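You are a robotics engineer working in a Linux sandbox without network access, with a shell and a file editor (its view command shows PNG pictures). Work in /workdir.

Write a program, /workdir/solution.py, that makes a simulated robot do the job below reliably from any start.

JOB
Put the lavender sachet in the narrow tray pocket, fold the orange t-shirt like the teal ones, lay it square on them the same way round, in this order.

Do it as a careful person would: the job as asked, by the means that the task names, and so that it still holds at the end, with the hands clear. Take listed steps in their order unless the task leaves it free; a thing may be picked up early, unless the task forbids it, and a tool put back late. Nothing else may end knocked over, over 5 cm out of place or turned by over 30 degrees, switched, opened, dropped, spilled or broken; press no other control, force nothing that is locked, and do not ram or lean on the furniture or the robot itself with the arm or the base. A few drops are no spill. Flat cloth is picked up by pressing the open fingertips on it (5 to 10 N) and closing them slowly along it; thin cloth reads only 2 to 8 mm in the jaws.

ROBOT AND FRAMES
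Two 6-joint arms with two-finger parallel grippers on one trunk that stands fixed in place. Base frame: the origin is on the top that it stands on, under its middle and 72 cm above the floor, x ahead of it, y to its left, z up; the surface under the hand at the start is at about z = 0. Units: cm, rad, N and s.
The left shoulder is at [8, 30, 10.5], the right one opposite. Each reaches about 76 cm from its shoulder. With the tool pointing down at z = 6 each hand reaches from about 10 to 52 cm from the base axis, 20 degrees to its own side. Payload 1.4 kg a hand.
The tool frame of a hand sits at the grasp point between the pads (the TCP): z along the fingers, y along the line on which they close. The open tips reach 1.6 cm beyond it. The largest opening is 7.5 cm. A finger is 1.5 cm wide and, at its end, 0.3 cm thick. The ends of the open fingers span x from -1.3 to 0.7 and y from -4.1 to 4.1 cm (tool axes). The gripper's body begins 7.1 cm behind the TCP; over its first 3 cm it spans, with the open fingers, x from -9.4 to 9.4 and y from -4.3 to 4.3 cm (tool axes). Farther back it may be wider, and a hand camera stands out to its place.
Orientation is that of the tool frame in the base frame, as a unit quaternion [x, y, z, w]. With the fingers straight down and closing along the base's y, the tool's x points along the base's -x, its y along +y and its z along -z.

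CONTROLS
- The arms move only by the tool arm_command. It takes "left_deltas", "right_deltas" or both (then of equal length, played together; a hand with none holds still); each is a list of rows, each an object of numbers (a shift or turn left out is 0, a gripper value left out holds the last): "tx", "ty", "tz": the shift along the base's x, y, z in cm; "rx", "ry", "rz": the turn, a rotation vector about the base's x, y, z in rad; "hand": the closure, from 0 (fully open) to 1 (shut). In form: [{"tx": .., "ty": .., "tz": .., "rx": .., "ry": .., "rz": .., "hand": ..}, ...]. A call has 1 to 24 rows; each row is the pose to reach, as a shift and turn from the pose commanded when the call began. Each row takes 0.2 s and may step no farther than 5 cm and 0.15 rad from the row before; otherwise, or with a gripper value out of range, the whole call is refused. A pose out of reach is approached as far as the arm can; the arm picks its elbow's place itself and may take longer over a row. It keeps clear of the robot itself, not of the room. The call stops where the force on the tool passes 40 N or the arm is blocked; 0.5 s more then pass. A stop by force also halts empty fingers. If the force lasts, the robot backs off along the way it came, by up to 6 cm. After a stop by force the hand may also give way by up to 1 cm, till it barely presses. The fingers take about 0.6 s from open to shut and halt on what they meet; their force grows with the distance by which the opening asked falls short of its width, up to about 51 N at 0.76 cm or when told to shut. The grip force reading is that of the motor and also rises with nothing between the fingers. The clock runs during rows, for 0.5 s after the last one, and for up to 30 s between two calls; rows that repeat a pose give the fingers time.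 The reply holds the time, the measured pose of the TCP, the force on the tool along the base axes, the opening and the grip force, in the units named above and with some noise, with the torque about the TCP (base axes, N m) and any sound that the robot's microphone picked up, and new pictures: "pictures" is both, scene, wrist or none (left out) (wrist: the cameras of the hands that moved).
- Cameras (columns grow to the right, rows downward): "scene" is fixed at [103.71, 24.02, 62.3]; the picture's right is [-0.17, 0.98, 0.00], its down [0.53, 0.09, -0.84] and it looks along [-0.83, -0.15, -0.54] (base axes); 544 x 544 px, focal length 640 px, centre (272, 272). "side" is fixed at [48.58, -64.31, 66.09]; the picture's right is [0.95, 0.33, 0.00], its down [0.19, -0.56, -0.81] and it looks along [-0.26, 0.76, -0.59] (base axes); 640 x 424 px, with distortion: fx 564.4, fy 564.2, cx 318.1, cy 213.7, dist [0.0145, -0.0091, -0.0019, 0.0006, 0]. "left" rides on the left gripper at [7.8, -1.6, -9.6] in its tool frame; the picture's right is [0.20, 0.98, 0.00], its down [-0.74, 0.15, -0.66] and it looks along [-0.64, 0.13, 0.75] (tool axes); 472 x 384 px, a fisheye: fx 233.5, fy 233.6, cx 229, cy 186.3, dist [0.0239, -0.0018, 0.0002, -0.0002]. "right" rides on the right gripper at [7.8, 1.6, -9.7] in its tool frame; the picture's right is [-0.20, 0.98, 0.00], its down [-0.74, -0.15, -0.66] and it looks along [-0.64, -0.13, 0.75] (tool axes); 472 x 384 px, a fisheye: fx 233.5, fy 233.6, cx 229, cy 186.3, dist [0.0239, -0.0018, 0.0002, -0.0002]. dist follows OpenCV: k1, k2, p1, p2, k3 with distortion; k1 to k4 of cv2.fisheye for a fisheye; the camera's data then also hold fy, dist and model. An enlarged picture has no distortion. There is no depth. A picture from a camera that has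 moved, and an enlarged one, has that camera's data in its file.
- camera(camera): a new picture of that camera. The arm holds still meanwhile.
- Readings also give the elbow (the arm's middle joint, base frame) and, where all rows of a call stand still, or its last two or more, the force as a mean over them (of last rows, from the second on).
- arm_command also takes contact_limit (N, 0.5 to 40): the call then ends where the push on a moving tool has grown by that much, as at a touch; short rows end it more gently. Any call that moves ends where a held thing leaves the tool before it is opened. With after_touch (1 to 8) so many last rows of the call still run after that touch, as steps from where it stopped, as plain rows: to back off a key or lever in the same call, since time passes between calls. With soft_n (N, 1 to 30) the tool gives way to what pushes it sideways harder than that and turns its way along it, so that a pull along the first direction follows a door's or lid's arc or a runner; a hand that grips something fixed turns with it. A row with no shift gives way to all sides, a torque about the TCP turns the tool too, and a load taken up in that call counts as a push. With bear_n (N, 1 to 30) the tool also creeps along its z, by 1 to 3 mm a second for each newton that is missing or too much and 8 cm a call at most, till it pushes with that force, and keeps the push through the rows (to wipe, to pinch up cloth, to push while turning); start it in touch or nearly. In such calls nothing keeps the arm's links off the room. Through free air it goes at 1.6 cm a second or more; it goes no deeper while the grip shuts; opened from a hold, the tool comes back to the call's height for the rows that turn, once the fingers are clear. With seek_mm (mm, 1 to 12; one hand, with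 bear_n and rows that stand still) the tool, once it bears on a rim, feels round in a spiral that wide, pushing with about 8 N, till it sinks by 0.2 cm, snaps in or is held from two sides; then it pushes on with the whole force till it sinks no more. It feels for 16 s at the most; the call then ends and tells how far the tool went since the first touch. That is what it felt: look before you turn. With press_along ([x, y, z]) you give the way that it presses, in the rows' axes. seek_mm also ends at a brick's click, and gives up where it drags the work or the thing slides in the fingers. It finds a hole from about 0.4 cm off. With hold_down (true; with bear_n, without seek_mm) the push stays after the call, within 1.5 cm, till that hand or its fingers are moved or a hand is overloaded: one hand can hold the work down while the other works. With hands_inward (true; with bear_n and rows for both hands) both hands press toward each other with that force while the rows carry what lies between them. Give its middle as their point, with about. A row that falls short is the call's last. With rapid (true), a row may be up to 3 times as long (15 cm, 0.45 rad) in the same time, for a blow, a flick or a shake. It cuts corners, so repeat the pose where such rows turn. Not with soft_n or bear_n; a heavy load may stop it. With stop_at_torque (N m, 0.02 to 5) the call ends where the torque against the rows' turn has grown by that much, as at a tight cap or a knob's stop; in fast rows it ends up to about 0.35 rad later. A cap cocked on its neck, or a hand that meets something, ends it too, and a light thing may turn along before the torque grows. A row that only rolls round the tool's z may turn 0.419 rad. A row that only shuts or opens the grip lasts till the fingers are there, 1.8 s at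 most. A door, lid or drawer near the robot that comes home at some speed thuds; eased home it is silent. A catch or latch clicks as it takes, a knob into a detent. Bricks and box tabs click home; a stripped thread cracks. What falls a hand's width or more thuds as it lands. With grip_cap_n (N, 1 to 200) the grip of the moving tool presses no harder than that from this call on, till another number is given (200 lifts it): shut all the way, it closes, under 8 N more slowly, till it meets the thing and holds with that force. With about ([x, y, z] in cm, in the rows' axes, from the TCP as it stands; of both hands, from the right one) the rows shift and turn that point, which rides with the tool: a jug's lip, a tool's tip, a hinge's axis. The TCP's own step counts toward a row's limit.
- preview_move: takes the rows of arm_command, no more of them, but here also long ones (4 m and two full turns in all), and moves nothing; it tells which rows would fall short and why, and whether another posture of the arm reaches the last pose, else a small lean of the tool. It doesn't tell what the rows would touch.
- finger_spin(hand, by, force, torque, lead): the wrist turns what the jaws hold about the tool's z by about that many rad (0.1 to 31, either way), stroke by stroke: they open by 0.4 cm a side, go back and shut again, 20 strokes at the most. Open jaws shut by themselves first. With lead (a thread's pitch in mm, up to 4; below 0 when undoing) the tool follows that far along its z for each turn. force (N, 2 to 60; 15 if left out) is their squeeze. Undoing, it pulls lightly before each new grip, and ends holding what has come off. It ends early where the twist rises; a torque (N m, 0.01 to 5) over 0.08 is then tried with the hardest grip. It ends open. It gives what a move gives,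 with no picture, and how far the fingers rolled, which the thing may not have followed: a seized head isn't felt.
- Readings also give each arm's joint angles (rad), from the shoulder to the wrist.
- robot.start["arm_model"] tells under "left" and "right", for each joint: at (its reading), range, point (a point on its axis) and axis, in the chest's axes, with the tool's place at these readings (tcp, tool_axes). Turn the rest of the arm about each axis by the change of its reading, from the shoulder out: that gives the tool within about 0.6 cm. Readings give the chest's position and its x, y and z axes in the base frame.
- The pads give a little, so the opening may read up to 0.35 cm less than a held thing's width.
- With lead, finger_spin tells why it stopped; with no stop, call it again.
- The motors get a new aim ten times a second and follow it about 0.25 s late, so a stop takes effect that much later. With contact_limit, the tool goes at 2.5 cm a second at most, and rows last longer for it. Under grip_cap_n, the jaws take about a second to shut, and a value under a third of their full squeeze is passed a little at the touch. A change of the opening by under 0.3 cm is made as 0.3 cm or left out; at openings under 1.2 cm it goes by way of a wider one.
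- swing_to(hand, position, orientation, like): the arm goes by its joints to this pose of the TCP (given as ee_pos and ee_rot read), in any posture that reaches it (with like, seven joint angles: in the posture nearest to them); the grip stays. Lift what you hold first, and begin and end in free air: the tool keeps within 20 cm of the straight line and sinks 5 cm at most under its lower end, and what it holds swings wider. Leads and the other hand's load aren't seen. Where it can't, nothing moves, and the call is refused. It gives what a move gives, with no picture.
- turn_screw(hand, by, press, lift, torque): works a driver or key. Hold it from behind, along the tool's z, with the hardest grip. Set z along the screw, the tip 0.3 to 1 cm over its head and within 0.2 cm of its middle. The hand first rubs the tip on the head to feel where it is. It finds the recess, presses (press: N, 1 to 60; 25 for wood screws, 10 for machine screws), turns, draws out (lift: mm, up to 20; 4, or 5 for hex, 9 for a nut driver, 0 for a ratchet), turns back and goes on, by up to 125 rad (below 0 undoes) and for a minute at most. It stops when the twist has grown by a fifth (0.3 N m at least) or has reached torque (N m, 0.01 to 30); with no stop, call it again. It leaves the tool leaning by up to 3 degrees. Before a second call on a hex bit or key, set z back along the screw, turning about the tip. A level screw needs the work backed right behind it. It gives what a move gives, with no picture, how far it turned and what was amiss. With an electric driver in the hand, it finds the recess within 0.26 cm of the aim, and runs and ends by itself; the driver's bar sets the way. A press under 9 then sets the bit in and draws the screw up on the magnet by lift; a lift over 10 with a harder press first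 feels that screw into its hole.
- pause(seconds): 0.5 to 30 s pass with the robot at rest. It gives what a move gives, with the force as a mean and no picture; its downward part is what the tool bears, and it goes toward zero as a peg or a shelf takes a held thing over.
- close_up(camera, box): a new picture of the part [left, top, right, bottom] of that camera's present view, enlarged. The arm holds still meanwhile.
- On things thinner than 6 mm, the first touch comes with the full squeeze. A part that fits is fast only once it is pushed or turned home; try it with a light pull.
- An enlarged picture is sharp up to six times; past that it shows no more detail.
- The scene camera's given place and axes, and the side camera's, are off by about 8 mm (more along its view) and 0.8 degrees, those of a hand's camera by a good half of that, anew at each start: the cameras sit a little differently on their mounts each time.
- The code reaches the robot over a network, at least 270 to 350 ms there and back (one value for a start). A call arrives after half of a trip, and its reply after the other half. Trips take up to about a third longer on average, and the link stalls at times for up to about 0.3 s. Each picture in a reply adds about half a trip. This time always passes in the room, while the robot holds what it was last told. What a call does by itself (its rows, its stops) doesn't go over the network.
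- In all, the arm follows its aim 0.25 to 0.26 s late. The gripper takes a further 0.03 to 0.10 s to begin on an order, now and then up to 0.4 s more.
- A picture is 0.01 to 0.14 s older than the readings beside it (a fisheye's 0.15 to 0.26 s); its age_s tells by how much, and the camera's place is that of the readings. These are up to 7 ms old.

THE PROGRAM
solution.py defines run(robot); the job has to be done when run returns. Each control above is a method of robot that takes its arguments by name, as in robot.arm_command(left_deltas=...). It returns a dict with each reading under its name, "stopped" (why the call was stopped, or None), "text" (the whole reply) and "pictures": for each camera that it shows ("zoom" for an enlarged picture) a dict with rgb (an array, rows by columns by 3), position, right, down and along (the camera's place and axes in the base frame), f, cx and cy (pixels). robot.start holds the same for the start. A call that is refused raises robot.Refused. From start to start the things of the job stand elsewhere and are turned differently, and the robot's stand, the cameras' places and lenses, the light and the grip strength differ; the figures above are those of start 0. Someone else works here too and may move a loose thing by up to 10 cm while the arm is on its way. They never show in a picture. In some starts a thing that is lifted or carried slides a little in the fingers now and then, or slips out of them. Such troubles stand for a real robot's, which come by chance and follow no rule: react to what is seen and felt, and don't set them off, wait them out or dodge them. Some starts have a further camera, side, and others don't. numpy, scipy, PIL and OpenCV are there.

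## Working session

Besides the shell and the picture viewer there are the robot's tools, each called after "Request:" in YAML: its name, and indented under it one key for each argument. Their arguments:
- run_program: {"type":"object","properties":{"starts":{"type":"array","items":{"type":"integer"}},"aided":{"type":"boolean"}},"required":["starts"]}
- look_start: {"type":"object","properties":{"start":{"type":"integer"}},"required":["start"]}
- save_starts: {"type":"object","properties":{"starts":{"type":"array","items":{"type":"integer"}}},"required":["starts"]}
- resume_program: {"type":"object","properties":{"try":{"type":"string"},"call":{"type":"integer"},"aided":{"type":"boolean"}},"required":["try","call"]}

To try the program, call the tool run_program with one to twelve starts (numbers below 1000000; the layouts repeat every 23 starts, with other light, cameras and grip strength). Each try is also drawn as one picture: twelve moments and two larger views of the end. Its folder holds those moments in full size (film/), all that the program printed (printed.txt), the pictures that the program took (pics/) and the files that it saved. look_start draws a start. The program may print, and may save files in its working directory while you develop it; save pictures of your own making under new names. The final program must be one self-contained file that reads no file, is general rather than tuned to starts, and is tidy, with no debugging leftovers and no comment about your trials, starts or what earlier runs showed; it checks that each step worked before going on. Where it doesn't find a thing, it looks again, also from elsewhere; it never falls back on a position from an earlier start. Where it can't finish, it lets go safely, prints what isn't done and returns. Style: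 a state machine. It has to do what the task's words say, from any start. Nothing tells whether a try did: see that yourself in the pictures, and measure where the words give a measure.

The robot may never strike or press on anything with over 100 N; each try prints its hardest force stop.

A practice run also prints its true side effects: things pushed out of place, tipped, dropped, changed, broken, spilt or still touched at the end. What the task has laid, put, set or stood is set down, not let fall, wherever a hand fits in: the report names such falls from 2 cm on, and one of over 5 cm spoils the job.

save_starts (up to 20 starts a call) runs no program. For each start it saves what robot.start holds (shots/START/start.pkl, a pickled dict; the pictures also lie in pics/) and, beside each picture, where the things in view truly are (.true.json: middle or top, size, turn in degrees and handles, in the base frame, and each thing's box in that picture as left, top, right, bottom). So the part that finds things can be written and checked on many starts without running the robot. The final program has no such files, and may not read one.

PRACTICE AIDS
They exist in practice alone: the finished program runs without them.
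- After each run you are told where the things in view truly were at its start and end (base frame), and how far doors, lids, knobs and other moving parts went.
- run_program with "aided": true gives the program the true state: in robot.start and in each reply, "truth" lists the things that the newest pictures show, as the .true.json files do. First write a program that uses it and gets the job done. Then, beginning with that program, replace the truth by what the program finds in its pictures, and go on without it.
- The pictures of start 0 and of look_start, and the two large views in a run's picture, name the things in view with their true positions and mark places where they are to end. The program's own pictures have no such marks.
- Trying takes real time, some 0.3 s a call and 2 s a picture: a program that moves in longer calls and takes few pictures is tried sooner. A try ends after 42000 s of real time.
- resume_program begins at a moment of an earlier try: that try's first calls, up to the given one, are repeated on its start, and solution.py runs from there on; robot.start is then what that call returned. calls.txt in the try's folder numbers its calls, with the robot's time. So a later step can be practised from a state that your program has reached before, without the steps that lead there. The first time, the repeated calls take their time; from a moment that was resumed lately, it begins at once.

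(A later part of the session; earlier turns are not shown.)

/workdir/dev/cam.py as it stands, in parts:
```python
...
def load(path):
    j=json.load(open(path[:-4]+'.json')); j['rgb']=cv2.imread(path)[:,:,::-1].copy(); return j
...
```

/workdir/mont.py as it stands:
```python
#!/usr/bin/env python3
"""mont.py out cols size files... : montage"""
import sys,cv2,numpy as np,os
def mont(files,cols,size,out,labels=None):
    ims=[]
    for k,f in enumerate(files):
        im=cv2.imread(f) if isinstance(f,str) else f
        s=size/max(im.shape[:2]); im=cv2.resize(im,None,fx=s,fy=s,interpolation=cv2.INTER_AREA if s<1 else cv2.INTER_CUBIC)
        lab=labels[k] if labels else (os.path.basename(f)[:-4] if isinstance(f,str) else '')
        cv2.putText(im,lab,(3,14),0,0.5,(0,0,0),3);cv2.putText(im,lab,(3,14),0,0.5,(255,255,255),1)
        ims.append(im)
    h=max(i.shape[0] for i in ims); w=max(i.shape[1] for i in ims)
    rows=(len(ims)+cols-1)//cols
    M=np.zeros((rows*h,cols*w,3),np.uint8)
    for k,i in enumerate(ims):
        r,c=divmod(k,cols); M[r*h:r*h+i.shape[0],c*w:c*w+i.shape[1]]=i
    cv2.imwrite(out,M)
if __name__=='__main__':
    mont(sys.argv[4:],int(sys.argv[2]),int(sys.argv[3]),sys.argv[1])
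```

```bash
cd /workdir; cat src/a_kin.py src/b_arms.py
```

```text
"""Puts the sachet in the tray's pocket, then spreads, folds and stacks the t-shirt.

Lengths are in cm, angles in rad, and the position of a hand is that of its fingertips.
"""
import math
from collections import Counter, namedtuple

import cv2
import numpy as np
from scipy import ndimage, stats
from scipy.spatial.transform import Rotation


class Trouble(Exception):
    """A step did not go as planned."""


class Slipped(Trouble):
    """What a hand held has left its fingers."""


# ---------------------------------------------------------------- geometry

HANDS = ('left', 'right')
SIDE = {'left': 1.0, 'right': -1.0}
OTHER = {'left': 'right', 'right': 'left'}
DOWN = np.diag([-1.0, 1.0, -1.0])
UP = np.array([0.0, 0.0, 1.0])


def wrap(a):
    return (a + math.pi) % (2 * math.pi) - math.pi


def norm(v):
    return np.linalg.norm(v, axis=-1)


def unit(v):
    return np.asarray(v, float) / (norm(v) + 1e-9)


def angle(v):
    return math.atan2(v[1], v[0])


def heading(a):
    return np.array([math.cos(a), math.sin(a)])


def left_of(v):
    return np.array([-v[1], v[0]])


def at(xy, z):
    return np.array([xy[0], xy[1], z], float)


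def turn(vector):
    return Rotation.from_rotvec(vector).as_matrix()


def turn_between(start, end):
    return Rotation.from_matrix(end @ start.T).as_rotvec()


def lean(R, toward, by):
    """R with the fingers swung toward a level direction."""
    return turn([by * toward[1], -by * toward[0], 0.0]) @ R


def tool(yaw):
    """Fingers straight down, the camera looking along `yaw` and the jaws closing across it."""
    return turn([0, 0, yaw]) @ DOWN


class Frame:
    """Level axes: s runs along `along`, t to its left."""

    def __init__(self, origin, along):
        self.origin, self.along = np.asarray(origin, float), unit(along)
        self.across = left_of(self.along)

    def point(self, s, t=0.0):
        return self.origin + s * self.along + t * self.across

    def s(self, xy):
        return (xy - self.origin) @ self.along

    def t(self, xy):
        return (xy - self.origin) @ self.across

    def covers(self, xy, size, margin=0.0):
        return (abs(self.s(xy)) < size[0] / 2 + margin) & (abs(self.t(xy)) < size[1] / 2 + margin)


# ---------------------------------------------------------------- reach and clearance

BASE = {'left': np.array([6.0, 30.0]), 'right': np.array([6.0, -30.0])}
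UPPER, FORE, BEND, WRIST, TOOL_Z, TOOL_X, TIP = 26.4, 25.22, 0.2402, 7.4, 18.23, 4.41, 1.6
Q_LOW = np.array([-2.4, -1.45, 0.3, -1.49, -1.45, -2.0])
Q_HIGH = np.array([2.4, 2.0, 2.8, 1.49, 1.45, 2.0])

# Spheres that cover the left arm: link, place in the link's axes, radius. The last two are its camera.
SPHERES = np.array([
    (0, 0, 0, -8.5, 4.6), (0, 2.5, 0, 0.6, 4.7), (0, 7.9, 0, -4.1, 1.9),
    (1, 0, 0, 3.1, 5.1), (1, 0.6, 0, 8.7, 3.7), (1, 0, 0, 15, 3.6), (1, 0, 0, 20, 3.4), (1, 0, 0, 26.4, 4.3),
    (2, -4, 0, 5, 3.3), (2, -3, 0, 10, 3.3), (2, -2, 0, 15, 2.8), (2, -1, 0, 20, 2.6),
    (2, 0, 3, 25.2, 3), (2, 0, -3, 25.2, 3),
    (3, -4, 0, 2.5, 2.8), (3, -4.7, 0, 7.4, 2.8), (3, -8.5, 0, 7.6, 3), (4, 0, 0, 0.5, 3), (4, 0, 0, 4.2, 2.8),
    (5, 0, 2.6, -1.4, 0.7), (5, 0, -2.6, -1.4, 0.7), (5, -2.4, 3, -4.6, 1.4), (5, -2.4, -3, -4.6, 1.4),
    (5, -7.6, 2.9, -9.8, 2.1), (5, -7.6, -2.9, -9.8, 2.1), (5, -1.2, 3.3, -9.4, 2), (5, -1.2, -3.3, -9.4, 2),
    (5, 3.7, -1.1, -14.3, 1.3), (5, 7.7, -1.7, -12, 1.8)])
LINK, RADIUS = SPHERES[:, 0].astype(int), SPHERES[:, 4]
WHOLE_ARM, SHOULDER, GRIPPER, GRIPPER_BODY = slice(None), slice(0, 6), slice(-10, None), slice(-6, None)


def small_turns():
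    """Rotations of growing size, finely spaced at first."""
    fine, coarse = (np.mgrid[-n:n + 1, -n:n + 1, -n:n + 1].reshape(3, -1).T * step for n, step in ((7, 0.035), (14, 0.11)))
    vectors = np.vstack([fine, coarse[norm(coarse) > 0.25]])
    return turn(vectors[np.argsort(norm(vectors), kind='stable')[:12000]])


NUDGES = small_turns()


def azimuth(hand, p):
    return angle(np.asarray(p[:2]) - BASE[hand])


def off_base(hand, p):
    """The position nearest p that is far enough from the arm's base, and from the trunk, for a hand at that height."""
    for centre, least in ((BASE[hand], min(10.5 + 0.35 * p[2], 14.0)), (np.zeros(2), 11.0)):
        p = at(centre + unit(p[:2] - centre) * max(norm(p[:2] - centre), least), p[2])
    return p


def farthest_x(hand, y, z):
    """How far ahead a hand gets at this y and z."""
    radius = 2.0 + math.sqrt(74.0 ** 2 - (z - 10.5) ** 2)
    return BASE[hand][0] + math.sqrt(radius ** 2 - (y - BASE[hand][1]) ** 2)


def joints(hand, p, R):
    """Joint angles for fingertip poses of any leading shape; zero where the wrist is over the base."""
    wrist = p - TOOL_Z * R[..., 2] - TOOL_X * R[..., 0]
    offset, z = wrist[..., :2] - BASE[hand], R[..., 2]
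    yaw, radius = np.arctan2(offset[..., 1], offset[..., 0]), norm(offset)
    c, s = np.cos(yaw), np.sin(yaw)
    side = np.arcsin(np.clip(c * z[..., 1] - s * z[..., 0], -1, 1))
    pitch = (np.arctan2(c * z[..., 0] + s * z[..., 1], z[..., 2]) + 1) % (2 * math.pi) - 1
    r, h = radius - WRIST * np.sin(pitch) - 2.0, wrist[..., 2] - WRIST * np.cos(pitch) - 10.5
    elbow = np.arccos(np.clip((r * r + h * h - UPPER ** 2 - FORE ** 2) / (2 * UPPER * FORE), -1, 1))
    shoulder = np.arctan2(r, h) - np.arctan2(FORE * np.sin(elbow), UPPER + FORE * np.cos(elbow))
    unrolled = np.stack([np.cos(pitch) * c, np.cos(pitch) * s, -np.sin(pitch)], -1)
    roll = np.arctan2(-(unrolled * R[..., 1]).sum(-1), (unrolled * R[..., 0]).sum(-1))
    return np.stack([yaw, shoulder, elbow, pitch - shoulder - elbow - BEND, side, roll], -1) * (radius > 3.0)[..., None]


def spheres(hand, p, R):
    """Centres of the spheres that cover an arm."""
    q = joints(hand, p, R)
    c, s, o = np.cos(q[..., 0]), np.sin(q[..., 0]), np.zeros_like(q[..., 0])
    out, left, up = np.stack([c, s, o], -1), np.stack([-s, c, o], -1), np.stack([o, o, o + 1], -1)

    def pitched(a):
        cos, sin = np.cos(a)[..., None], np.sin(a)[..., None]
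        return np.stack([cos * out - sin * up, left, sin * out + cos * up], -1)

    axes = [pitched(a) for a in (o, q[..., 1], q[..., 1:3].sum(-1), q[..., 1:4].sum(-1) + BEND)]
    axes += [np.stack([axes[3][..., 0], np.cross(R[..., 2], axes[3][..., 0]), R[..., 2]], -1), R + 0 * axes[0]]
    origins = [at(BASE[hand], 10.5) + 0 * out]
    for step in (2 * out, UPPER * axes[1][..., 2], FORE * axes[2][..., 2], WRIST * axes[3][..., 2]):
        origins.append(origins[-1] + step)
    origins.append(p + 0 * out)
    local = SPHERES[:, 1:4].copy()
    local[-2:, 1] *= SIDE[hand]
    return np.stack(origins, -2)[..., LINK, :] + (np.stack(axes, -3)[..., LINK, :, :] @ local[..., None])[..., 0]


def gap(a, b, part_a=WHOLE_ARM, part_b=WHOLE_ARM):
    """Least distance between two sets of spheres."""
    a, b = a[..., part_a, :], b[..., part_b, :]
    squared = (a * a).sum(-1)[..., :, None] + (b * b).sum(-1)[..., None, :] - 2 * a @ np.swapaxes(b, -1, -2)
    return (np.sqrt(np.maximum(squared, 0)) - RADIUS[part_a, None] - RADIUS[part_b]).min((-1, -2))


def attitudes(inward, tilt=0.0, dip=0.0, turned=(-1, 1), firm=1.0):
    """Orientations that close about along `inward`, each with a cost.

    The hand leans across its jaws by about `tilt`, and along them by about `dip`, which lowers the outer finger.
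    `turned` lists the sides (+1: left of `inward`) to which its camera may look.
    """
    swerves = [0, -0.12, 0.12, -0.25, 0.25, -0.45, 0.45, -0.7, 0.7, -1.0, 1.0]
    dips = dip + np.arange(-1.0, 0.7, 0.2) if dip else [0.0]
    swerve, side, t, d = (v.ravel() for v in np.meshgrid(swerves, turned, np.arange(-0.8, 0.81, 0.1), dips))
    yaw = angle(inward) + swerve + side * math.pi / 2
    R = Rotation.from_euler('ZXY', np.c_[yaw, -side * d, -t]).as_matrix() @ DOWN
    cost = firm * abs(swerve) + 0.8 * abs(t - tilt) + 1.5 * np.maximum(-t, 0) * (dip == 0) + 1.5 * abs(d - dip)
    return R, cost


class Space:
    """Tells which hand poses are within reach and clear of the robot, the table, what stands on it and a wall beside it."""

    def __init__(self):
        self.blocks, self.wall = [], np.inf

    def height(self, xy):
        z = np.zeros(xy.shape[:-1])
        for frame, size in self.blocks:
            z = np.maximum(z, size[2] * frame.covers(xy, size, 1.5))
        return z

    def allows(self, hand, p, R, margin=0.0, other=None):
        q = joints(hand, p, R)
        ok = ((q > Q_LOW + margin) & (q < Q_HIGH - margin)).all(-1)
        if ok.any():
            c = spheres(hand, np.broadcast_to(p, R.shape[:-1])[ok], R[ok])
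            body, pole = c[:, GRIPPER_BODY], np.where(c[..., 2] - RADIUS < 10, 6.0, 3.5)
            clear = gap(c, c, GRIPPER, SHOULDER) > 1.3 + 15 * margin
            clear &= ((norm(c[..., :2]) - RADIUS > pole) & (c[..., 1] + RADIUS < self.wall)).all(-1)
            clear &= (body[..., 2] - RADIUS[GRIPPER_BODY] > self.height(body[..., :2]) + 0.3).all(-1)
            if other is not None:
                clear &= gap(c, other[ok] if other.ndim == 3 else other) > 1.2 + 15 * margin
            ok[ok] = clear
        return ok

    def fit(self, hand, p, R, margin=0.0, other=None):
        """An allowed orientation near R: leant outward if that helps, else turned any way."""
        leant = turn(np.arange(0, 2.2, 0.025)[:, None] * at(-left_of(heading(azimuth(hand, p))), 0)) @ R
        q = joints(hand, p, leant)
        R = leant[((q > Q_LOW + margin) & (q < Q_HIGH - margin))[:, 1:4].all(-1).argmax()]
        for nudges in np.split(NUDGES, [1, 100, 500, 1500, 3500, 7000]):
            ok = self.allows(hand, p, nudges @ R, margin, other)
            if ok.any():
                return nudges[ok.argmax()] @ R
        raise Trouble(f'the {hand} hand cannot reach {np.round(p, 1)}')

    def choose(self, wishes, other=None):
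        """The cheapest orientations that suit one or both hands. wishes: hand -> (positions, orientations, costs)."""
        options = {}
        for hand, (positions, R, cost) in wishes.items():
            cost = cost + 0.05 * abs(joints(hand, positions[0], R)[:, 5])
            for p in positions:
                ok = self.allows(hand, p, R, 0.03, other)
                R, cost = R[ok], cost[ok]
                if not len(R):
                    raise Trouble(f'the {hand} hand cannot work at {np.round(p, 1)}')
            order = np.argsort(cost)
            order = np.r_[order[:50], order[50::1 + len(order) // 60]]
            options[hand] = R[order], cost[order], spheres(hand, positions[0], R[order])
        if len(options) == 1:
            return {hand: R[0] for hand, (R, _, _) in options.items()}
        (R_left, cost_left, left), (R_right, cost_right, right) = options['left'], options['right']
        room = gap(left[:, None], right[None])
        total = np.where(room > 1.8, cost_left[:, None] + cost_right + 0.15 * np.maximum(3.5 - room, 0), np.inf)
        i, j = np.unravel_index(total.argmin(), total.shape)
        if np.isinf(total[i, j]):
            raise Trouble("the hands are in each other's way")
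        return {'left': R_left[i], 'right': R_right[j]}


# ---------------------------------------------------------------- motion

# One hand's goal in a step: what is None stays as it is, and the step takes at least `rows` rows.
To = namedtuple('To', 'p R jaws rows', defaults=(None, None, None, 1))
WIDE_OPEN = 7.5


class Arms:
    """Moves the fingertips along straight lines, turning the hands where they must to stay clear."""

    def __init__(self, robot):
        self.robot, self.reading, self.space = robot, dict(robot.start), Space()
        self.aim = {hand: self.pose(hand) for hand in HANDS}
        self.jaws = {hand: self.width(hand) for hand in HANDS}

    def pose(self, hand):
        R = Rotation.from_quat(self.reading[hand + '_ee_rot']).as_matrix()
        return np.array(self.reading[hand + '_ee_pos'], float) + TIP * R[:, 2], R

    def width(self, hand):
        return self.reading[hand + '_grip_width']

    def choose(self, wishes):
        resting = [spheres(hand, *self.aim[hand]) for hand in HANDS if hand not in wishes]
        return self.space.choose(wishes, *resting)

    def move(self, *steps, stride=4.7, look=None, **options):
        """Plays steps, each a dict of hand -> To; with `look`, it comes to rest and takes those pictures."""
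        rows = self.plan(steps, stride)
        if look:
            rows = {hand: poses + poses[-1:] * 2 for hand, poses in rows.items()}
        count = max(map(len, rows.values()))
        for i in range(0, count, 24):
            if look and i + 24 >= count:
                options['pictures'] = look
            self.send({hand: poses[i:i + 24] for hand, poses in rows.items()}, options)

    def plan(self, steps, stride):
        hands = [hand for hand in HANDS if any(hand in step for step in steps)]
        rows = {hand: [(*self.aim[hand], self.jaws[hand])] for hand in hands}
        for step in steps:
            start = {hand: To(*rows[hand][-1]) for hand in hands}
            goal = {hand: To(*(a if b is None else b for a, b in zip(start[hand], step.get(hand, To())))) for hand in hands}
            ends = {hand: (np.array([goal[hand].p], float), np.array([goal[hand].R])) for hand in hands}
            self.make_feasible(ends, 0.02)
            shift = {hand: ends[hand][0][0] - start[hand].p for hand in hands}
            spin = {hand: turn_between(start[hand].R, ends[hand][1][0]) for hand in hands}
            n = math.ceil(max(max(goal[hand].rows, norm(shift[hand]) / stride, norm(spin[hand]) / 0.14) for hand in hands))
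            f = np.arange(1, n + 1)[:, None] / n
            line = {hand: (start[hand].p + f * shift[hand], turn(f * spin[hand]) @ start[hand].R) for hand in hands}
            self.make_feasible(line, 0.0)
            for hand in hands:
                rows[hand] += zip(*line[hand], start[hand].jaws + f[:, 0] * (goal[hand].jaws - start[hand].jaws))
        return self.subdivided(rows)

    def make_feasible(self, poses, margin):
        """Turns the hands in rows of poses as far as needed; the arm that reaches less far gives way."""
        order = sorted(poses, key=lambda hand: -norm(poses[hand][0][-1, :2] - BASE[hand]))
        second = OTHER[order[0]]
        other = spheres(second, *poses.get(second, self.aim[second]))
        if second in poses:
            other[:, SHOULDER.stop - 1:, 2] = 1000.0
        for hand in order:
            ps, Rs = poses[hand]
            for i in np.nonzero(~self.space.allows(hand, ps, Rs, margin, other))[0]:
                Rs[i] = self.space.fit(hand, ps[i], Rs[i], margin, other[i] if other.ndim == 3 else other)
            other = spheres(hand, ps, Rs)

    @staticmethod
    def subdivided(rows):
        """Splits rows that turn farther than the robot accepts."""
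        out = {hand: [] for hand in rows}
        for i in range(1, max(map(len, rows.values()))):
            spin = {hand: turn_between(poses[i - 1][1], poses[i][1]) for hand, poses in rows.items()}
            n = max(1, *(math.ceil(norm(v) / 0.148) for v in spin.values()))
            for hand, poses in rows.items():
                (p0, R0, jaws0), (p1, _, jaws1) = poses[i - 1:i + 1]
                for f in np.arange(1, n + 1) / n:
                    out[hand].append((p0 + f * (p1 - p0), turn(f * spin[hand]) @ R0, jaws0 + f * (jaws1 - jaws0)))
        return out

    def send(self, rows, options):
        deltas = {}
        for hand, poses in rows.items():
            p0, R0 = self.aim[hand]
            values = [(*(p - p0 - TIP * (R - R0)[:, 2]), *turn_between(R0, R), np.clip(1 - jaws / WIDE_OPEN, 0, 1))
                      for p, R, jaws in poses]
            deltas[hand + '_deltas'] = [dict(zip(('tx', 'ty', 'tz', 'rx', 'ry', 'rz', 'hand'), map(float, v))) for v in values]
        try:
            reply = self.robot.arm_command(**deltas, **options)
            fault = reply['stopped'] or ('a hand fell short' if 'out of reach' in reply['text'] else None)
        except self.robot.Refused as refusal:
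            reply, fault = self.robot.pause(seconds=0.5), str(refusal)
        self.reading.update(reply)
        for hand, poses in rows.items():
            if fault:
                gripping = self.jaws[hand] == poses[-1][2] == 0 or self.width(hand) < 1.2
                self.aim[hand], self.jaws[hand] = self.pose(hand), 0.0 if gripping else self.width(hand)
            else:
                self.aim[hand], self.jaws[hand] = poses[-1][:2], poses[-1][2]
        if fault:
            raise (Slipped if 'left the tool' in fault else Trouble)(fault)
```

```bash
cd /workdir; cat dev/trace.py dev/v019.py; cat dev/mock2.py | head -150
```

```text
# ================= dev trace (not part of the final program)
import json, os, time, traceback
_log = None
def log(*a):
    global _log
    if _log is None: _log = open('log.txt', 'w')
    print(*a, file=_log, flush=True)
def start_no(): return int(os.getcwd().split('start')[-1].split('_')[0])
r1 = lambda v: np.round(np.asarray(v, float), 1).tolist()
class Stop(Exception): pass
LIMIT = 260
DEV = {'truth': [], 'calls': 0}
def true(name, top=False):
    c = [t for t in DEV['truth'] if name in t['name']]
    return max(c, key=lambda t: t.get('centre', [0, 0, 0])[2]) if c else None

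_send = Arms.send
def send(self, rows, options):
    t = time.time(); n = max(map(len, rows.values()))
    g = gap(*(spheres(h, *(tuple(np.array([r[k] for r in rows[h]]) for k in (0, 1)) if h in rows else self.aim[h])) for h in HANDS)).min()
    try: _send(self, rows, options)
    except Trouble as e:
        log('  FAULT', e, '|', self.reading['text'][:300].replace('\n', ' ')); raise
    finally:
        r = self.reading
        if r.get('truth'): DEV['truth'] = r['truth']
        log(f"[{r['time_s']:.1f} real {time.time() - t:.0f}] n{n} gap{g:.1f}", *(f"{h[0]} cmd{r1(rows[h][-1][0])} at{r1(self.pose(h)[0])} Fz{r[h + '_force'][2]} w{self.width(h)}" for h in rows), '/'.join(r.get('pictures') or ()) if options.get('pictures') else '')
    if r['time_s'] > LIMIT: raise Stop
Arms.send = send

class Counted:
    def __init__(self, robot): self._r = robot; self.start = robot.start; self.Refused = robot.Refused
    def _call(self, name, k):
        DEV['calls'] += 1; r = getattr(self._r, name)(**k)
        if r.get('pictures'): log('  PIC', DEV['calls'], DEV.get('state'), k.get('camera', ''), *r['pictures'])
        return r
    def arm_command(self, **k): return self._call('arm_command', k)
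    def close_up(self, **k): return self._call('close_up', k)
    def pause(self, **k): return self._call('pause', k)
    def camera(self, **k): return self._call('camera', k)

_enlarge = Eyes.enlarge
def enlarge(self, camera, points):
    _enlarge(self, camera, points); s = true('orange')
    if camera == 'scene' and s: log('TRUTH', DEV['state'], self.arms.reading['time_s'], DEV['calls'], json.dumps(s))
Eyes.enlarge = enlarge

def film(job, tag, points, camera='side'):
    pics = job.arms.robot.start['pictures']; camera = camera if camera in pics else 'scene'
    p = dict(pics[camera]); p['position'] = np.array(p['position']); u = project(p, np.array(points, float)); size = np.array(p['rgb'].shape[1::-1])
    r = job.arms.robot.close_up(camera=camera, box=[int(v) for v in (*np.clip(u.min(0), 0, size - 61), *np.clip(u.max(0), 60, size - 1))])
    if r.get('truth'): DEV['truth'] = r['truth']
    log('TRUTH', tag, job.arms.reading['time_s'], DEV['calls'], json.dumps(true('orange')))

_close = Handling.look_closely
def look_closely(self, hand, grip, z=0.2, farther=0.0):
    seen = grip.point; _close(self, hand, grip, z, farther); s = true('orange'); R = self.arms.aim[hand][1]; err = ''
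    if grip.corner and s:
        oc = np.array(s['own_corners'])[:, :2]; i = norm(oc - grip.point).argmin(); err = f'corner{i} scene_err {r1(seen - oc[i])} wrist_err {r1(grip.point - oc[i])}'
    log('  GRIP', hand, r1(grip.point), 'moved', r1(grip.point - seen), err, 'yaw', round(math.degrees(angle(-R[:, 0]))), 'z', np.round(R[:, 2], 2).tolist())
Handling.look_closely = look_closely

_pile = Job.set_pile
def set_pile(self, pile):
    _pile(self, pile); t = true('teal'); po = true('pocket')
    if t and po:
        f = Frame(t['centre'][:2], heading(math.radians(t['yaw'] - 90))); c = pile.point(-PILE[0] / 2)
        log('  PILE err s', r1(f.s(c)), 't', r1(f.t(c)), 'yaw', r1(math.degrees(wrap(angle(pile.along) - angle(f.along)))), 'pocket', r1(f.s(self.pocket.origin) - f.s(np.array(po['top'][:2]))))
Job.set_pile = set_pile

_measure = Job.measure
def measure(self, outline):
    c = _measure(self, outline); s = true('orange')
    log('  MEASURE hem', r1(self.shirt.origin), 'dir', r1(math.degrees(angle(self.shirt.along))), 'flat', c, 'area', round(area(outline.cloth)),
        'neck s,t', s and r1([self.shirt.s(np.array(s['neck'][:2])), self.shirt.t(np.array(s['neck'][:2]))]))
    return c
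Job.measure = measure

_half = Job.half_width
def half_width(self, outline, hand, stations):
    v = _half(self, outline, hand, stations); log('  half_width', hand, stations, v and r1(v)); return v
Job.half_width = half_width

_extents = Job.extents
def extents(frame, points):
    v = _extents(frame, points); log('  extents', r1(v)); return v
Job.extents = staticmethod(extents)

_collar = Job.collar_points
def collar_points(self, outline, frame):
    v = _collar(self, outline, frame); log('  collar', [r1([frame.s(p), frame.t(p)]) for p in v.values()]); return v
Job.collar_points = collar_points

_pocket = Job.find_pocket
def find_pocket(self):
    _pocket(self); po = true('pocket')
    if po:
        f = Frame(po['top'][:2], heading(math.radians(po['yaw'] - 90))); log('  POCKET err s', r1(f.s(self.pocket.origin)), 'yaw', r1(math.degrees(wrap(angle(self.pocket.along) - angle(f.along)))))
Job.find_pocket = find_pocket

_fold = Job.fold_on_pile
def fold_on_pile(self, near):
    f = _fold(self, near); log('  FOLD', f and r1([self.pile.s(f.origin), math.degrees(wrap(angle(f.along) - angle(self.pile.along)))]), 'expected', r1(self.pile.s(near))); return f
Job.fold_on_pile = fold_on_pile

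_hem = Job.hem_middle
def hem_middle(self, outline):
    p = _hem(self, outline); log('  HEM', r1([self.shirt.s(p), self.shirt.t(p)])); return p
Job.hem_middle = hem_middle

_table = Job.find_table
def find_table(self):
    _table(self); log('  EDGE', r1(self.table_edge))
Job.find_table = find_table

def traced(name):
    f = getattr(Job, name)
    def g(self):
        DEV['state'] = name; log('STATE', name, 'frame', self.shirt and r1([*self.shirt.origin, math.degrees(angle(self.shirt.along))]))
        try: return f(self)
        except Trouble as e: log('TROUBLE', name, e); DEV['touched'] = True; raise
    g.__name__ = name; setattr(Job, name, g)

def verdict():
    s, t, sa, po = true('orange'), true('teal'), true('sachet'), true('pocket')
    if not (s and t): return
    f = Frame(t['centre'][:2], heading(math.radians(t['yaw'] - 90))); q = np.array(s['corners'] + s['own_corners'] + [s['neck']])
    log('END', json.dumps(DEV['truth'])); t0 = DEV['teal0']
    log('TEAL moved', r1(np.array(t['centre']) - t0['centre']), t['yaw'] - t0['yaw'])
    log('VERDICT s', r1(f.s(q[:4, :2])), 't', r1(f.t(q[:4, :2])), 'top', s['top_z'], 'neck', r1([f.s(q[8, :2]), f.t(q[8, :2]), q[8, 2]]), 'own', [r1([f.s(p[:2]), f.t(p[:2]), p[2]]) for p in q[4:8]])

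def variants(job, n): pass

def run(robot):
    DEV['truth'] = robot.start.get('truth', []); DEV['teal0'] = true('teal')
    try:
        job = DEV['job'] = Job(Counted(robot)); variants(job, start_no())
        for name in ('survey', 'stow_sachet', 'check_sachet', 'take_first_sleeve', 'spread_by_sleeves', 'spread_by_hem', 'check_flat', 'fold_sides', 'fold_in_half', 'check_fold', 'stack', 'check_stack'):
            if getattr(Job, name).__qualname__.startswith('Job') or name in DEV.get('retrace', ()): traced(name)
        job.run()
    except Stop: log('STOP'); print('time limit')
    except Exception as e: log('CRASH', traceback.format_exc()); print('crash', str(e)[:80])
    verdict()

ORDER = [7, 2, 10, 15, 19, 21, 6, 102, 111, 0, 3, 12]
def variants(job, n):
    v = ORDER.index(n) if n in ORDER else n
    job.MODE = v % 3
    job.ARC = (7.5, 10.5)[v // 3 % 2]
    if v % 2: job.PARTS = (Part((8, 11), 11, 15.0, 12.0, 8.4, 0.0, 2.5, 1.3), Job.PARTS[1])
    log('VARIANT mode', job.MODE, 'arc', job.ARC, 'hold', job.PARTS[0].held)

def around(job, far): return [at(job.shirt.point(s, t), z) for s in (-6, far) for t in (-11, 11) for z in (0, 12)]
_move = Arms.move
def move(self, *steps, **k):
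    job = DEV.get('job')
    if DEV.get('state') == 'fold_in_half' and len(steps) == 8:
        for part in (steps[:4], steps[4:6], steps[6:]):
            _move(self, *part, **k); film(job, 'swing', around(job, 30 if part[0] is steps[0] else 22))
        DEV['release'] = 1
    else:
        _move(self, *steps, **k)
        if DEV.pop('release', 0): film(job, 'swing', around(job, 22))
Arms.move = move

_check_stack = Job.check_stack
def check_stack(self):
    _check_stack(self)
    film(self, 'end', [at(self.pile.point(s, t), z) for s in (-26, 5) for t in (-13, 13) for z in (0, 8)], 'scene')
    self.arms.move({'left': To(at(self.pile.point(-10), 15), tool(angle(self.pile.along) - 1.3), WIDE_OPEN)}, look='wrist')
Job.check_stack = check_stack
DEV['retrace'] = ('check_stack',)
LIMIT = 320
"""Kinematic stand-in with synthetic pictures; the shirt's shape is scripted from the job's state."""
import sys,pickle,json,os,time,io,contextlib,numpy as np,cv2
from scipy.spatial.transform import Rotation as Rot
sys.path[:0]=['/workdir']
import solution as S
EDGE={0:62,1:62,2:62,3:62,4:62,5:67,6:62,7:62,8:62,9:60,10:67,11:62,12:62,13:59,14:62,15:54.5,16:67,17:62,18:59,19:62,20:62,21:62,22:62}
def rect(c,yaw,l,w): f=S.Frame(c[:2],S.heading(yaw)); return np.array([f.point(a*l/2,b*w/2) for a,b in((1,1),(1,-1),(-1,-1),(-1,1))])
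class Mock:
    class Refused(Exception): pass
    def __init__(s,n):
        s.n=n; s.start=pickle.load(open(f'/workdir/shots/{n}/start.pkl','rb')); s.T=json.load(open(f'/workdir/shots/{n}/pics/000_scene.true.json'))['things']; s.start['truth']=s.T
        s.t=0; s.cmd={h:(np.array(s.start[h+'_ee_pos']),Rot.from_quat(s.start[h+'_ee_rot'])) for h in S.HANDS}; s.notes={}; s.q={}; s.w={h:7.5 for h in S.HANDS}
        s.mount={h:(s.cmd[h][1].inv().apply(np.array(s.start['pictures'][h]['position'])-s.cmd[h][0]),{k:s.cmd[h][1].inv().apply(s.start['pictures'][h][k]) for k in('right','down','along')}) for h in S.HANDS}
        get=lambda k:max((t for t in s.T if k in t['name']),key=lambda t:t.get('centre',[0,0,0])[2]); s.pile=get('teal'); s.sachet=dict(get('sachet')); s.heap=get('orange'); s.stage='heap'; s.folded=set(); s.rays={}
    def cloth(s):
        job=S.DEV['job']; y=job.lane
        if s.stage=='heap':
            c=np.array(s.heap['centre'][:2]); k=np.array(s.heap['own_corners'][2][:2]); d=S.unit(k-c); e=S.left_of(d)
            return np.array([k,c+4*d+7*e,c-9*d+6*e,c-9*d-6*e,c+4*d-7*e]),0
        if s.stage=='one': y=s.cmd['left'][0][1]-17; return np.array([[25,y-6.5],[34,y-6.5],[38,y+10],[25,y+10]]),0
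        far=min(55,job.table_edge-3.5)
        if s.stage=='spread': return np.array([[far-26,y-15],[far-5,y-15],[far,y-23],[far,y+22],[far-5,y+15],[far-26,y+15]]),0
        if s.stage=='piled': return rect(s.pile['centre'],np.radians(s.pile['yaw']-90),22,18.5),6.5
        if s.stage=='half': return rect([s.hem+8.5,y],0,23,19.4),1
        side=lambda h:np.array(([[0,9.2],[38.7,9.2],[40.7,7.5],[42.5,5.3],[41.5,1]] if (h,1) in s.folded else ([[0,9.2],[10,9.5]] if (h,0) in s.folded else [[0,15]])+[[24,15],[24,19],[35,19],[40.7,7.5],[42.5,5.3],[41.5,1]]))*[1,S.SIDE[h]]
        return np.vstack([side('left'),side('right')[::-1]])+[s.hem,y],0
    def render(s,name,box=None):
        p=dict(s.start['pictures'][name])
        if box:
            k=544/max(box[2]-box[0],box[3]-box[1]); p.update(f=p['f']*k,cx=272+(p['cx']-(box[0]+box[2])/2)*k,cy=272+(p['cy']-(box[1]+box[3])/2)*k)
        if name!='scene':
            c,R=s.cmd[name]; p['position']=c+R.apply(s.mount[name][0]); p.update({k:R.apply(v) for k,v in s.mount[name][1].items()})
        H,W=p['rgb'].shape[:2]; v,u=np.mgrid[:H,:W]; x,y=(u-p['cx'])/p['f'],(v-p['cy'])/p['f']; z=np.ones_like(x)
        if name!='scene':
            td=np.hypot(x,y)+1e-9; t=td
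            for _ in range(3): t=td/(1+p['dist'][0]*t*t+p['dist'][1]*t**4)
            x,y,z=x/td*np.sin(t),y/td*np.sin(t),np.cos(t)
        d=x[...,None]*np.array(p['right'])+y[...,None]*np.array(p['down'])+z[...,None]*np.array(p['along']); im=np.full((H,W,3),40,np.uint8); o=np.array(p['position'])-([0,0,S.DROOP*S.norm(c[:2]-S.BASE[name])**2] if name!='scene' else 0)
        layers=[(np.array([[-10,-90],[EDGE[s.n%23],-90],[EDGE[s.n%23],90],[-10,90]]),0,(205,172,130)),(rect(s.pile['centre'],np.radians(s.pile['yaw']-90),22.1,17.5),3.8,(50,140,135)),
                (rect(s.sachet['centre'],np.radians(s.sachet['yaw']),6.2,4),1.4,(150,125,190))]
        if 'job' in S.DEV: layers.append((*s.cloth(),(220,135,75)))
        for poly,h,col in layers:
            k=(h-o[2])/np.minimum(d[...,2],-1e-3); g=((o[:2]+k[...,None]*d[...,:2]+[20,100])*8).astype(np.float32)
            m=np.zeros((1600,900),np.uint8); cv2.fillPoly(m,[np.round((poly+[20,100])*8).astype(np.int32)],1)
            im[cv2.remap(m,np.clip(g,-5,3000),None,cv2.INTER_NEAREST)>0]=col
        p['rgb']=np.clip(im+np.random.normal(0,2,im.shape),0,255).astype(np.uint8); return p
    def arm_command(s,pictures=None,**k):
        r={'stopped':None,'text':'','truth':s.T}; old=dict(s.cmd); n=max(len(k.get(h+'_deltas',[])) for h in old); assert n<=24; st=S.DEV['state']
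        for i in range(n):
            tips={}
            for h in old:
                if h+'_deltas' in k:
                    w=k[h+'_deltas'][i]; p=old[h][0]+[w['tx'],w['ty'],w['tz']]; R=Rot.from_rotvec([w['rx'],w['ry'],w['rz']])*old[h][1]
                    assert np.linalg.norm(p-s.cmd[h][0])<=5 and (R*s.cmd[h][1].inv()).magnitude()<=.15,(st,h,i); s.cmd[h]=(p,R)
                    was=s.w[h]; s.w[h]=max(7.5*(1-w['hand']),4.1 if st=='stow_sachet' else .3); tip=p+1.6*R.as_matrix()[:,2]
                    if st=='stow_sachet' and was<4.2<s.w[h]: s.sachet.update(centre=tip,yaw=np.degrees(S.angle(R.as_matrix()[:,0])))
                    if st=='take_first_sleeve' and was<.31 and tip[2]>20: s.stage='one'
                    if was<.31<s.w[h]:
                        if st=='spread_by_sleeves': s.stage='spread'
                        if st=='spread_by_hem': s.stage='flat'; s.hem=tip[0]-2.2
                        if st=='fold_sides': s.folded.add((h,int(tip[0]-s.hem>22)))
                        if st=='fold_in_half': s.stage='half'
                        if st=='stack': s.stage='piled'
                    if s.w[h]<.31<was: s.grabbed=dict(getattr(s,'grabbed',{}),**{h:tip[1]})
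                M=s.cmd[h][1].as_matrix(); tips[h]=(s.cmd[h][0]+1.6*M[:,2],M); q=S.joints(h,*tips[h])
                if not ((q>S.Q_LOW-.02)&(q<S.Q_HIGH+.02)).all() and s.t>1: s.notes[st+' reach '+h[0]]=tips[h][0].round(0).tolist()
                if h in s.q and abs(q-s.q[h]).max()>.5: s.notes[st+' jump '+h[0]]=round(float(abs(q-s.q[h]).max()),2)
                s.q[h]=q
            g=S.gap(*(S.spheres(h,*tips[h]) for h in S.HANDS))
            if g<1.0: s.notes[st+' gap']=min(round(float(g),1),s.notes.get(st+' gap',9))
        for h in old: r.update({h+'_ee_pos':s.cmd[h][0].round(2).tolist(),h+'_ee_rot':s.cmd[h][1].as_quat(),h+'_force':[0,0,0],h+'_grip_width':round(max(s.w[h],.7*(st=='stack')),2)})
        r['pictures']={c:s.render(c) for c in (['scene'] if pictures in('scene','both') else [])+[h for h in old if pictures in('wrist','both') and h+'_deltas' in k]}
        s.t+=n*.2+.9; r['time_s']=s.t; return r
    def close_up(s,camera,box): s.t+=.55; return {'pictures':{'zoom':s.render('scene',box)}}
def one(n):
    os.makedirs(f'/tmp/mock/start{n}',exist_ok=True); os.chdir(f'/tmp/mock/start{n}'); S._log=None; S.DEV.pop('job',0)
    m=Mock(n); t=time.time(); out=io.StringIO()
    with contextlib.redirect_stdout(out): S.run(m)
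    return f"{n} sim {m.t:.0f} cpu {time.time()-t:.0f} {m.stage} {m.notes} {' | '.join(dict.fromkeys(out.getvalue().splitlines()))[:330]}"
if __name__=='__main__':
    import multiprocessing as mp
    with mp.Pool(2,maxtasksperchild=1) as P:
        for l in P.imap(one,[int(a) for a in sys.argv[1:]] or range(23)): print(l,flush=True)
```

```bash
cd /workdir; cat > /tmp/cams.py <<'E'
import pickle,json,os,numpy as np,sys
sys.path.insert(0,'/workdir')
for n in sorted(map(int,os.listdir('shots'))):
    s=pickle.load(open(f'shots/{n}/start.pkl','rb')); P=s['pictures']; out=f'{n:4d} L{n%23:2d}'
    for c in('scene','side'):
        if c in P:
            p=P[c]; o=np.array(p['position']); a=np.array(p['along']); hit=o-a*o[2]/a[2]
            out+=f" | {c} {np.round(o).astype(int).tolist()} hit {np.round(hit[:2]).astype(int).tolist()} f{p['f']:.0f} {p['rgb'].shape[1]}x{p['rgb'].shape[0]} {p.get('model','')[:5] if p.get('model') else ''} k{p['dist'][0] if p.get('dist') is not None else 0:.2f}"
    if n>=20: print(out)
E
python /tmp/cams.py
```

```text
  20 L20 | scene [97, 3, 80] hit [17, 19] f610 544x544  k0.00 | side [148, 44, 131] hit [11, 15] f564 640x424 radia k0.01
  21 L21 | scene [78, -7, 85] hit [18, 0] f590 544x544  k0.00 | side [15, -92, 145] hit [31, 9] f564 640x424 radia k0.01
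  22 L22 | scene [99, 5, 66] hit [10, 0] f585 544x544  k0.00 | side [8, -65, 62] hit [37, 16] f508 640x424 radia k0.01
  23 L 0 | scene [83, 10, 88] hit [18, 3] f568 544x544  k0.00 | side [123, -23, 148] hit [23, 11] f564 640x424 radia k0.01
  24 L 1 | scene [84, -42, 67] hit [14, 19] f592 544x544  k0.00 | side [133, 11, 87] hit [9, 16] f564 640x424 radia k0.01
  46 L 0 | scene [66, -30, 90] hit [19, 13] f546 544x544  k0.00 | side [119, 40, 151] hit [20, -2] f564 640x424 radia k0.01
 101 L 9 | scene [128, 29, 78] hit [6, -7] f747 544x544  k0.00 | side [58, -90, 88] hit [21, 12] f564 640x424 radia k0.01
 102 L10 | scene [99, -16, 70] hit [19, 9] f620 544x544  k0.00 | side [158, -33, 112] hit [21, 10] f564 640x424 radia k0.01
 103 L11 | scene [101, -25, 112] hit [22, 10] f747 544x544  k0.00 | side [96, 31, 70] hit [11, 3] f524 640x424 radia k0.01
 104 L12 | scene [111, 8, 63] hit [11, 22] f618 544x544  k0.00 | side [106, -70, 80] hit [16, 23] f564 640x424 radia k0.01
 105 L13 | scene [95, 7, 78] hit [12, 19] f611 544x544  k0.00 | side [152, 4, 126] hit [10, 19] f564 640x424 radia k0.01
 106 L14 | scene [134, 28, 84] hit [5, 13] f747 544x544  k0.00 | side [92, -34, 65] hit [14, 19] f564 640x424 radia k0.01
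 107 L15 | scene [92, 27, 84] hit [10, 22] f644 544x544  k0.00 | side [17, -40, 94] hit [31, 19] f410 640x424 radia k0.01
 108 L16 | scene [109, 22, 110] hit [20, 0] f747 544x544  k0.00 | side [25, -60, 75] hit [33, 15] f502 640x424 radia k0.01
 109 L17 | scene [97, -30, 65] hit [12, 23] f600 544x544  k0.00 | side [121, 31, 103] hit [13, 18] f564 640x424 radia k0.01
 110 L18 | scene [86, -21, 73] hit [14, 9] f581 544x544  k0.00 | side [111, 38, 96] hit [8, -1] f564 640x424 radia k0.01
 111 L19 | scene [109, 35, 62] hit [7, 18] f654 544x544  k0.00 | side [118, -35, 99] hit [19, 21] f564 640x424 radia k0.01
 112 L20 | scene [108, -7, 62] hit [10, 22] f604 544x544  k0.00 | side [104, 56, 110] hit [16, 11] f564 640x424 radia k0.01
 113 L21 | scene [95, 1, 70] hit [12, -1] f598 544x544  k0.00 | side [113, 35, 148] hit [19, -7] f564 640x424 radia k0.01
 114 L22 | scene [-44, -68, 78] hit [56, 18] f747 544x544  k0.00 | side [98, 26, 61] hit [9, -6] f534 640x424 radia k0.01
 115 L 0 | scene [68, -29, 89] hit [19, 13] f546 544x544  k0.00 | side [109, 8, 112] hit [18, 11] f564 640x424 radia k0.01
 116 L 1 | scene [100, 8, 73] hit [14, 16] f641 544x544  k0.00 | side [154, 8, 124] hit [13, 15] f564 640x424 radia k0.01
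 117 L 2 | scene [93, 17, 72] hit [13, -4] f637 544x544  k0.00 | side [149, 32, 121] hit [11, -6] f564 640x424 radia k0.01
 118 L 3 | scene [76, -29, 83] hit [20, 10] f585 544x544  k0.00 | side [81, 36, 83] hit [19, 2] f447 640x424 radia k0.01
 119 L 4 | scene [110, -41, 97] hit [17, 14] f747 544x544  k0.00 | side [94, 23, 75] hit [12, 6] f530 640x424 radia k0.01
 120 L 5 | scene [98, 3, 74] hit [18, 5] f601 544x544  k0.00 | side [123, 39, 147] hit [22, -4] f564 640x424 radia k0.01
 121 L 6 | scene [90, -30, 70] hit [16, 13] f591 544x544  k0.00 | side [124, 30, 92] hit [9, 6] f564 640x424 radia k0.01
 122 L 7 | scene [89, 27, 72] hit [16, -6] f618 544x544  k0.00 | side [67, -82, 94] hit [20, 11] f564 640x424 radia k0.01
 123 L 8 | scene [86, -18, 81] hit [20, 11] f592 544x544  k0.00 | side [130, 4, 146] hit [18, 12] f564 640x424 radia k0.01
 124 L 9 | scene [78, 9, 86] hit [17, -6] f656 544x544  k0.00 | side [121, 17, 146] hit [17, -4] f564 640x424 radia k0.01
 125 L10 | scene [107, 14, 113] hit [20, 2] f747 544x544  k0.00 | side [11, -92, 144] hit [38, 15] f564 640x424 radia k0.01
 126 L11 | scene [116, -36, 94] hit [18, 13] f747 544x544  k0.00 | side [95, 27, 73] hit [12, 4] f524 640x424 radia k0.01
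 127 L12 | scene [97, -60, 99] hit [18, 21] f747 544x544  k0.00 | side [102, 8, 76] hit [17, 20] f564 640x424 radia k0.01
 128 L13 | scene [103, 32, 62] hit [2, 17] f676 544x544  k0.00 | side [118, -40, 88] hit [10, 22] f564 640x424 radia k0.01
 129 L14 | scene [91, 30, 79] hit [12, 10] f664 544x544  k0.00 | side [73, -40, 79] hit [17, 14] f564 640x424 radia k0.01
 130 L15 | scene [150, 42, 129] hit [6, 21] f747 544x544  k0.00 | side [-14, 70, 80] hit [37, 5] f539 640x424 radia k0.01
 131 L16 | scene [95, -4, 77] hit [20, 6] f610 544x544  k0.00 | side [-22, -98, 129] hit [46, 17] f564 640x424 radia k0.01
 132 L17 | scene [82, -27, 83] hit [19, 19] f578 544x544  k0.00 | side [83, 42, 85] hit [16, 11] f486 640x424 radia k0.01
 133 L18 | scene [88, -13, 75] hit [13, 9] f602 544x544  k0.00 | side [34, -57, 78] hit [17, 14] f541 640x424 radia k0.01
 134 L19 | scene [93, -18, 80] hit [20, 19] f563 544x544  k0.00 | side [121, 43, 103] hit [12, 16] f564 640x424 radia k0.01
 135 L20 | scene [76, -15, 92] hit [21, 17] f563 544x544  k0.00 | side [106, 31, 117] hit [15, 17] f564 640x424 radia k0.01
 136 L21 | scene [85, 25, 75] hit [17, -7] f608 544x544  k0.00 | side [114, 38, 147] hit [19, -7] f564 640x424 radia k0.01
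 137 L22 | scene [94, 7, 72] hit [12, -1] f592 544x544  k0.00 | side [152, 11, 119] hit [10, -1] f564 640x424 radia k0.01
 138 L 0 | scene [94, 26, 75] hit [12, 5] f668 544x544  k0.00 | side [149, 44, 123] hit [10, 4] f564 640x424 radia k0.01
 139 L 1 | scene [86, -18, 81] hit [19, 14] f582 544x544  k0.00 | side [112, 37, 106] hit [12, 9] f564 640x424 radia k0.01
 140 L 2 | scene [102, 7, 64] hit [10, 0] f594 544x544  k0.00 | side [38, -72, 113] hit [27, 5] f564 640x424 radia k0.01
 141 L 3 | scene [81, -19, 85] hit [20, 10] f583 544x544  k0.00 | side [130, 40, 142] hit [17, -1] f564 640x424 radia k0.01
 142 L 4 | scene [135, -3, 80] hit [7, 15] f747 544x544  k0.00 | side [156, -59, 97] hit [12, 18] f564 640x424 radia k0.01
 143 L 5 | scene [81, -11, 88] hit [25, 6] f599 544x544  k0.00 | side [4, -96, 140] hit [40, 16] f564 640x424 radia k0.01
 144 L 6 | scene [91, 1, 81] hit [17, 11] f626 544x544  k0.00 | side [149, 45, 122] hit [10, 4] f564 640x424 radia k0.01
 145 L 7 | scene [94, 26, 66] hit [14, -6] f648 544x544  k0.00 | side [-42, -67, 82] hit [55, 16] f564 640x424 radia k0.01
 146 L 8 | scene [91, 11, 80] hit [15, 9] f625 544x544  k0.00 | side [145, 16, 133] hit [13, 10] f564 640x424 radia k0.01
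 147 L 9 | scene [18, -54, 78] hit [31, 11] f649 544x544  k0.00 | side [111, 13, 104] hit [14, -3] f564 640x424 radia k0.01
 148 L10 | scene [103, -17, 63] hit [16, 11] f619 544x544  k0.00 | side [130, 13, 146] hit [20, 4] f564 640x424 radia k0.01
 149 L11 | scene [85, 26, 83] hit [15, 3] f666 544x544  k0.00 | side [105, -28, 108] hit [21, 10] f564 640x424 radia k0.01
 150 L12 | scene [93, -1, 85] hit [21, 18] f599 544x544  k0.00 | side [83, -64, 105] hit [20, 20] f564 640x424 radia k0.01
 151 L13 | scene [119, -5, 103] hit [13, 19] f747 544x544  k0.00 | side [126, 33, 149] hit [11, 16] f564 640x424 radia k0.01
 152 L14 | scene [99, 20, 74] hit [11, 14] f634 544x544  k0.00 | side [109, -48, 96] hit [16, 18] f564 640x424 radia k0.01
 153 L15 | scene [105, 26, 67] hit [4, 24] f632 544x544  k0.00 | side [101, -4, 121] hit [18, 21] f564 640x424 radia k0.01
 154 L16 | scene [99, 21, 70] hit [17, -1] f659 544x544  k0.00 | side [139, 32, 136] hit [19, 0] f564 640x424 radia k0.01
 155 L17 | scene [92, 20, 85] hit [17, 18] f659 544x544  k0.00 | side [46, 66, 88] hit [33, 9] f382 640x424 radia k0.01
 156 L18 | scene [94, -23, 62] hit [9, 12] f594 544x544  k0.00 | side [27, -98, 142] hit [22, 15] f564 640x424 radia k0.01
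 157 L19 | scene [106, 41, 63] hit [7, 16] f670 544x544  k0.00 | side [105, -20, 63] hit [12, 24] f564 640x424 radia k0.01
 158 L20 | scene [104, -12, 66] hit [12, 22] f600 544x544  k0.00 | side [165, -30, 106] hit [8, 18] f564 640x424 radia k0.01
 159 L21 | scene [86, -2, 79] hit [15, -1] f602 544x544  k0.00 | side [58, -76, 104] hit [22, 9] f564 640x424 radia k0.01
 160 L22 | scene [80, 21, 82] hit [16, -6] f643 544x544  k0.00 | side [30, -52, 82] hit [26, 6] f450 640x424 radia k0.01
```

```bash
cd /workdir; grep PIC runs/020_start111/log.txt | head -20; ls runs/020_start111/pics | head -40; python mont.py /tmp/a.png 4 420 shots/114/pics/000_scene.png shots/114/pics/000_side.png shots/147/pics/000_scene.png shots/147/pics/000_side.png shots/127/pics/000_scene.png shots/127/pics/000_side.png shots/130/pics/000_scene.png shots/130/pics/000_side.png
```

```text
  PIC 1 probe  scene
  PIC 2 probe  left
  PIC 3 probe  left
  PIC 4 probe  left
  PIC 5 probe  scene
  PIC 6 probe scene zoom
  PIC 7 probe  left
  PIC 8 probe left zoom
  PIC 9 probe left zoom
000_left.json
000_left.png
000_right.json
000_right.png
000_scene.json
000_scene.png
000_side.json
000_side.png
001_scene.json
001_scene.png
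002_left.json
002_left.png
003_left.json
003_left.png
004_left.json
004_left.png
006_scene.json
006_scene.png
007_zoom.json
007_zoom.png
008_left.json
008_left.png
010_zoom.json
010_zoom.png
011_zoom.json
011_zoom.png
```

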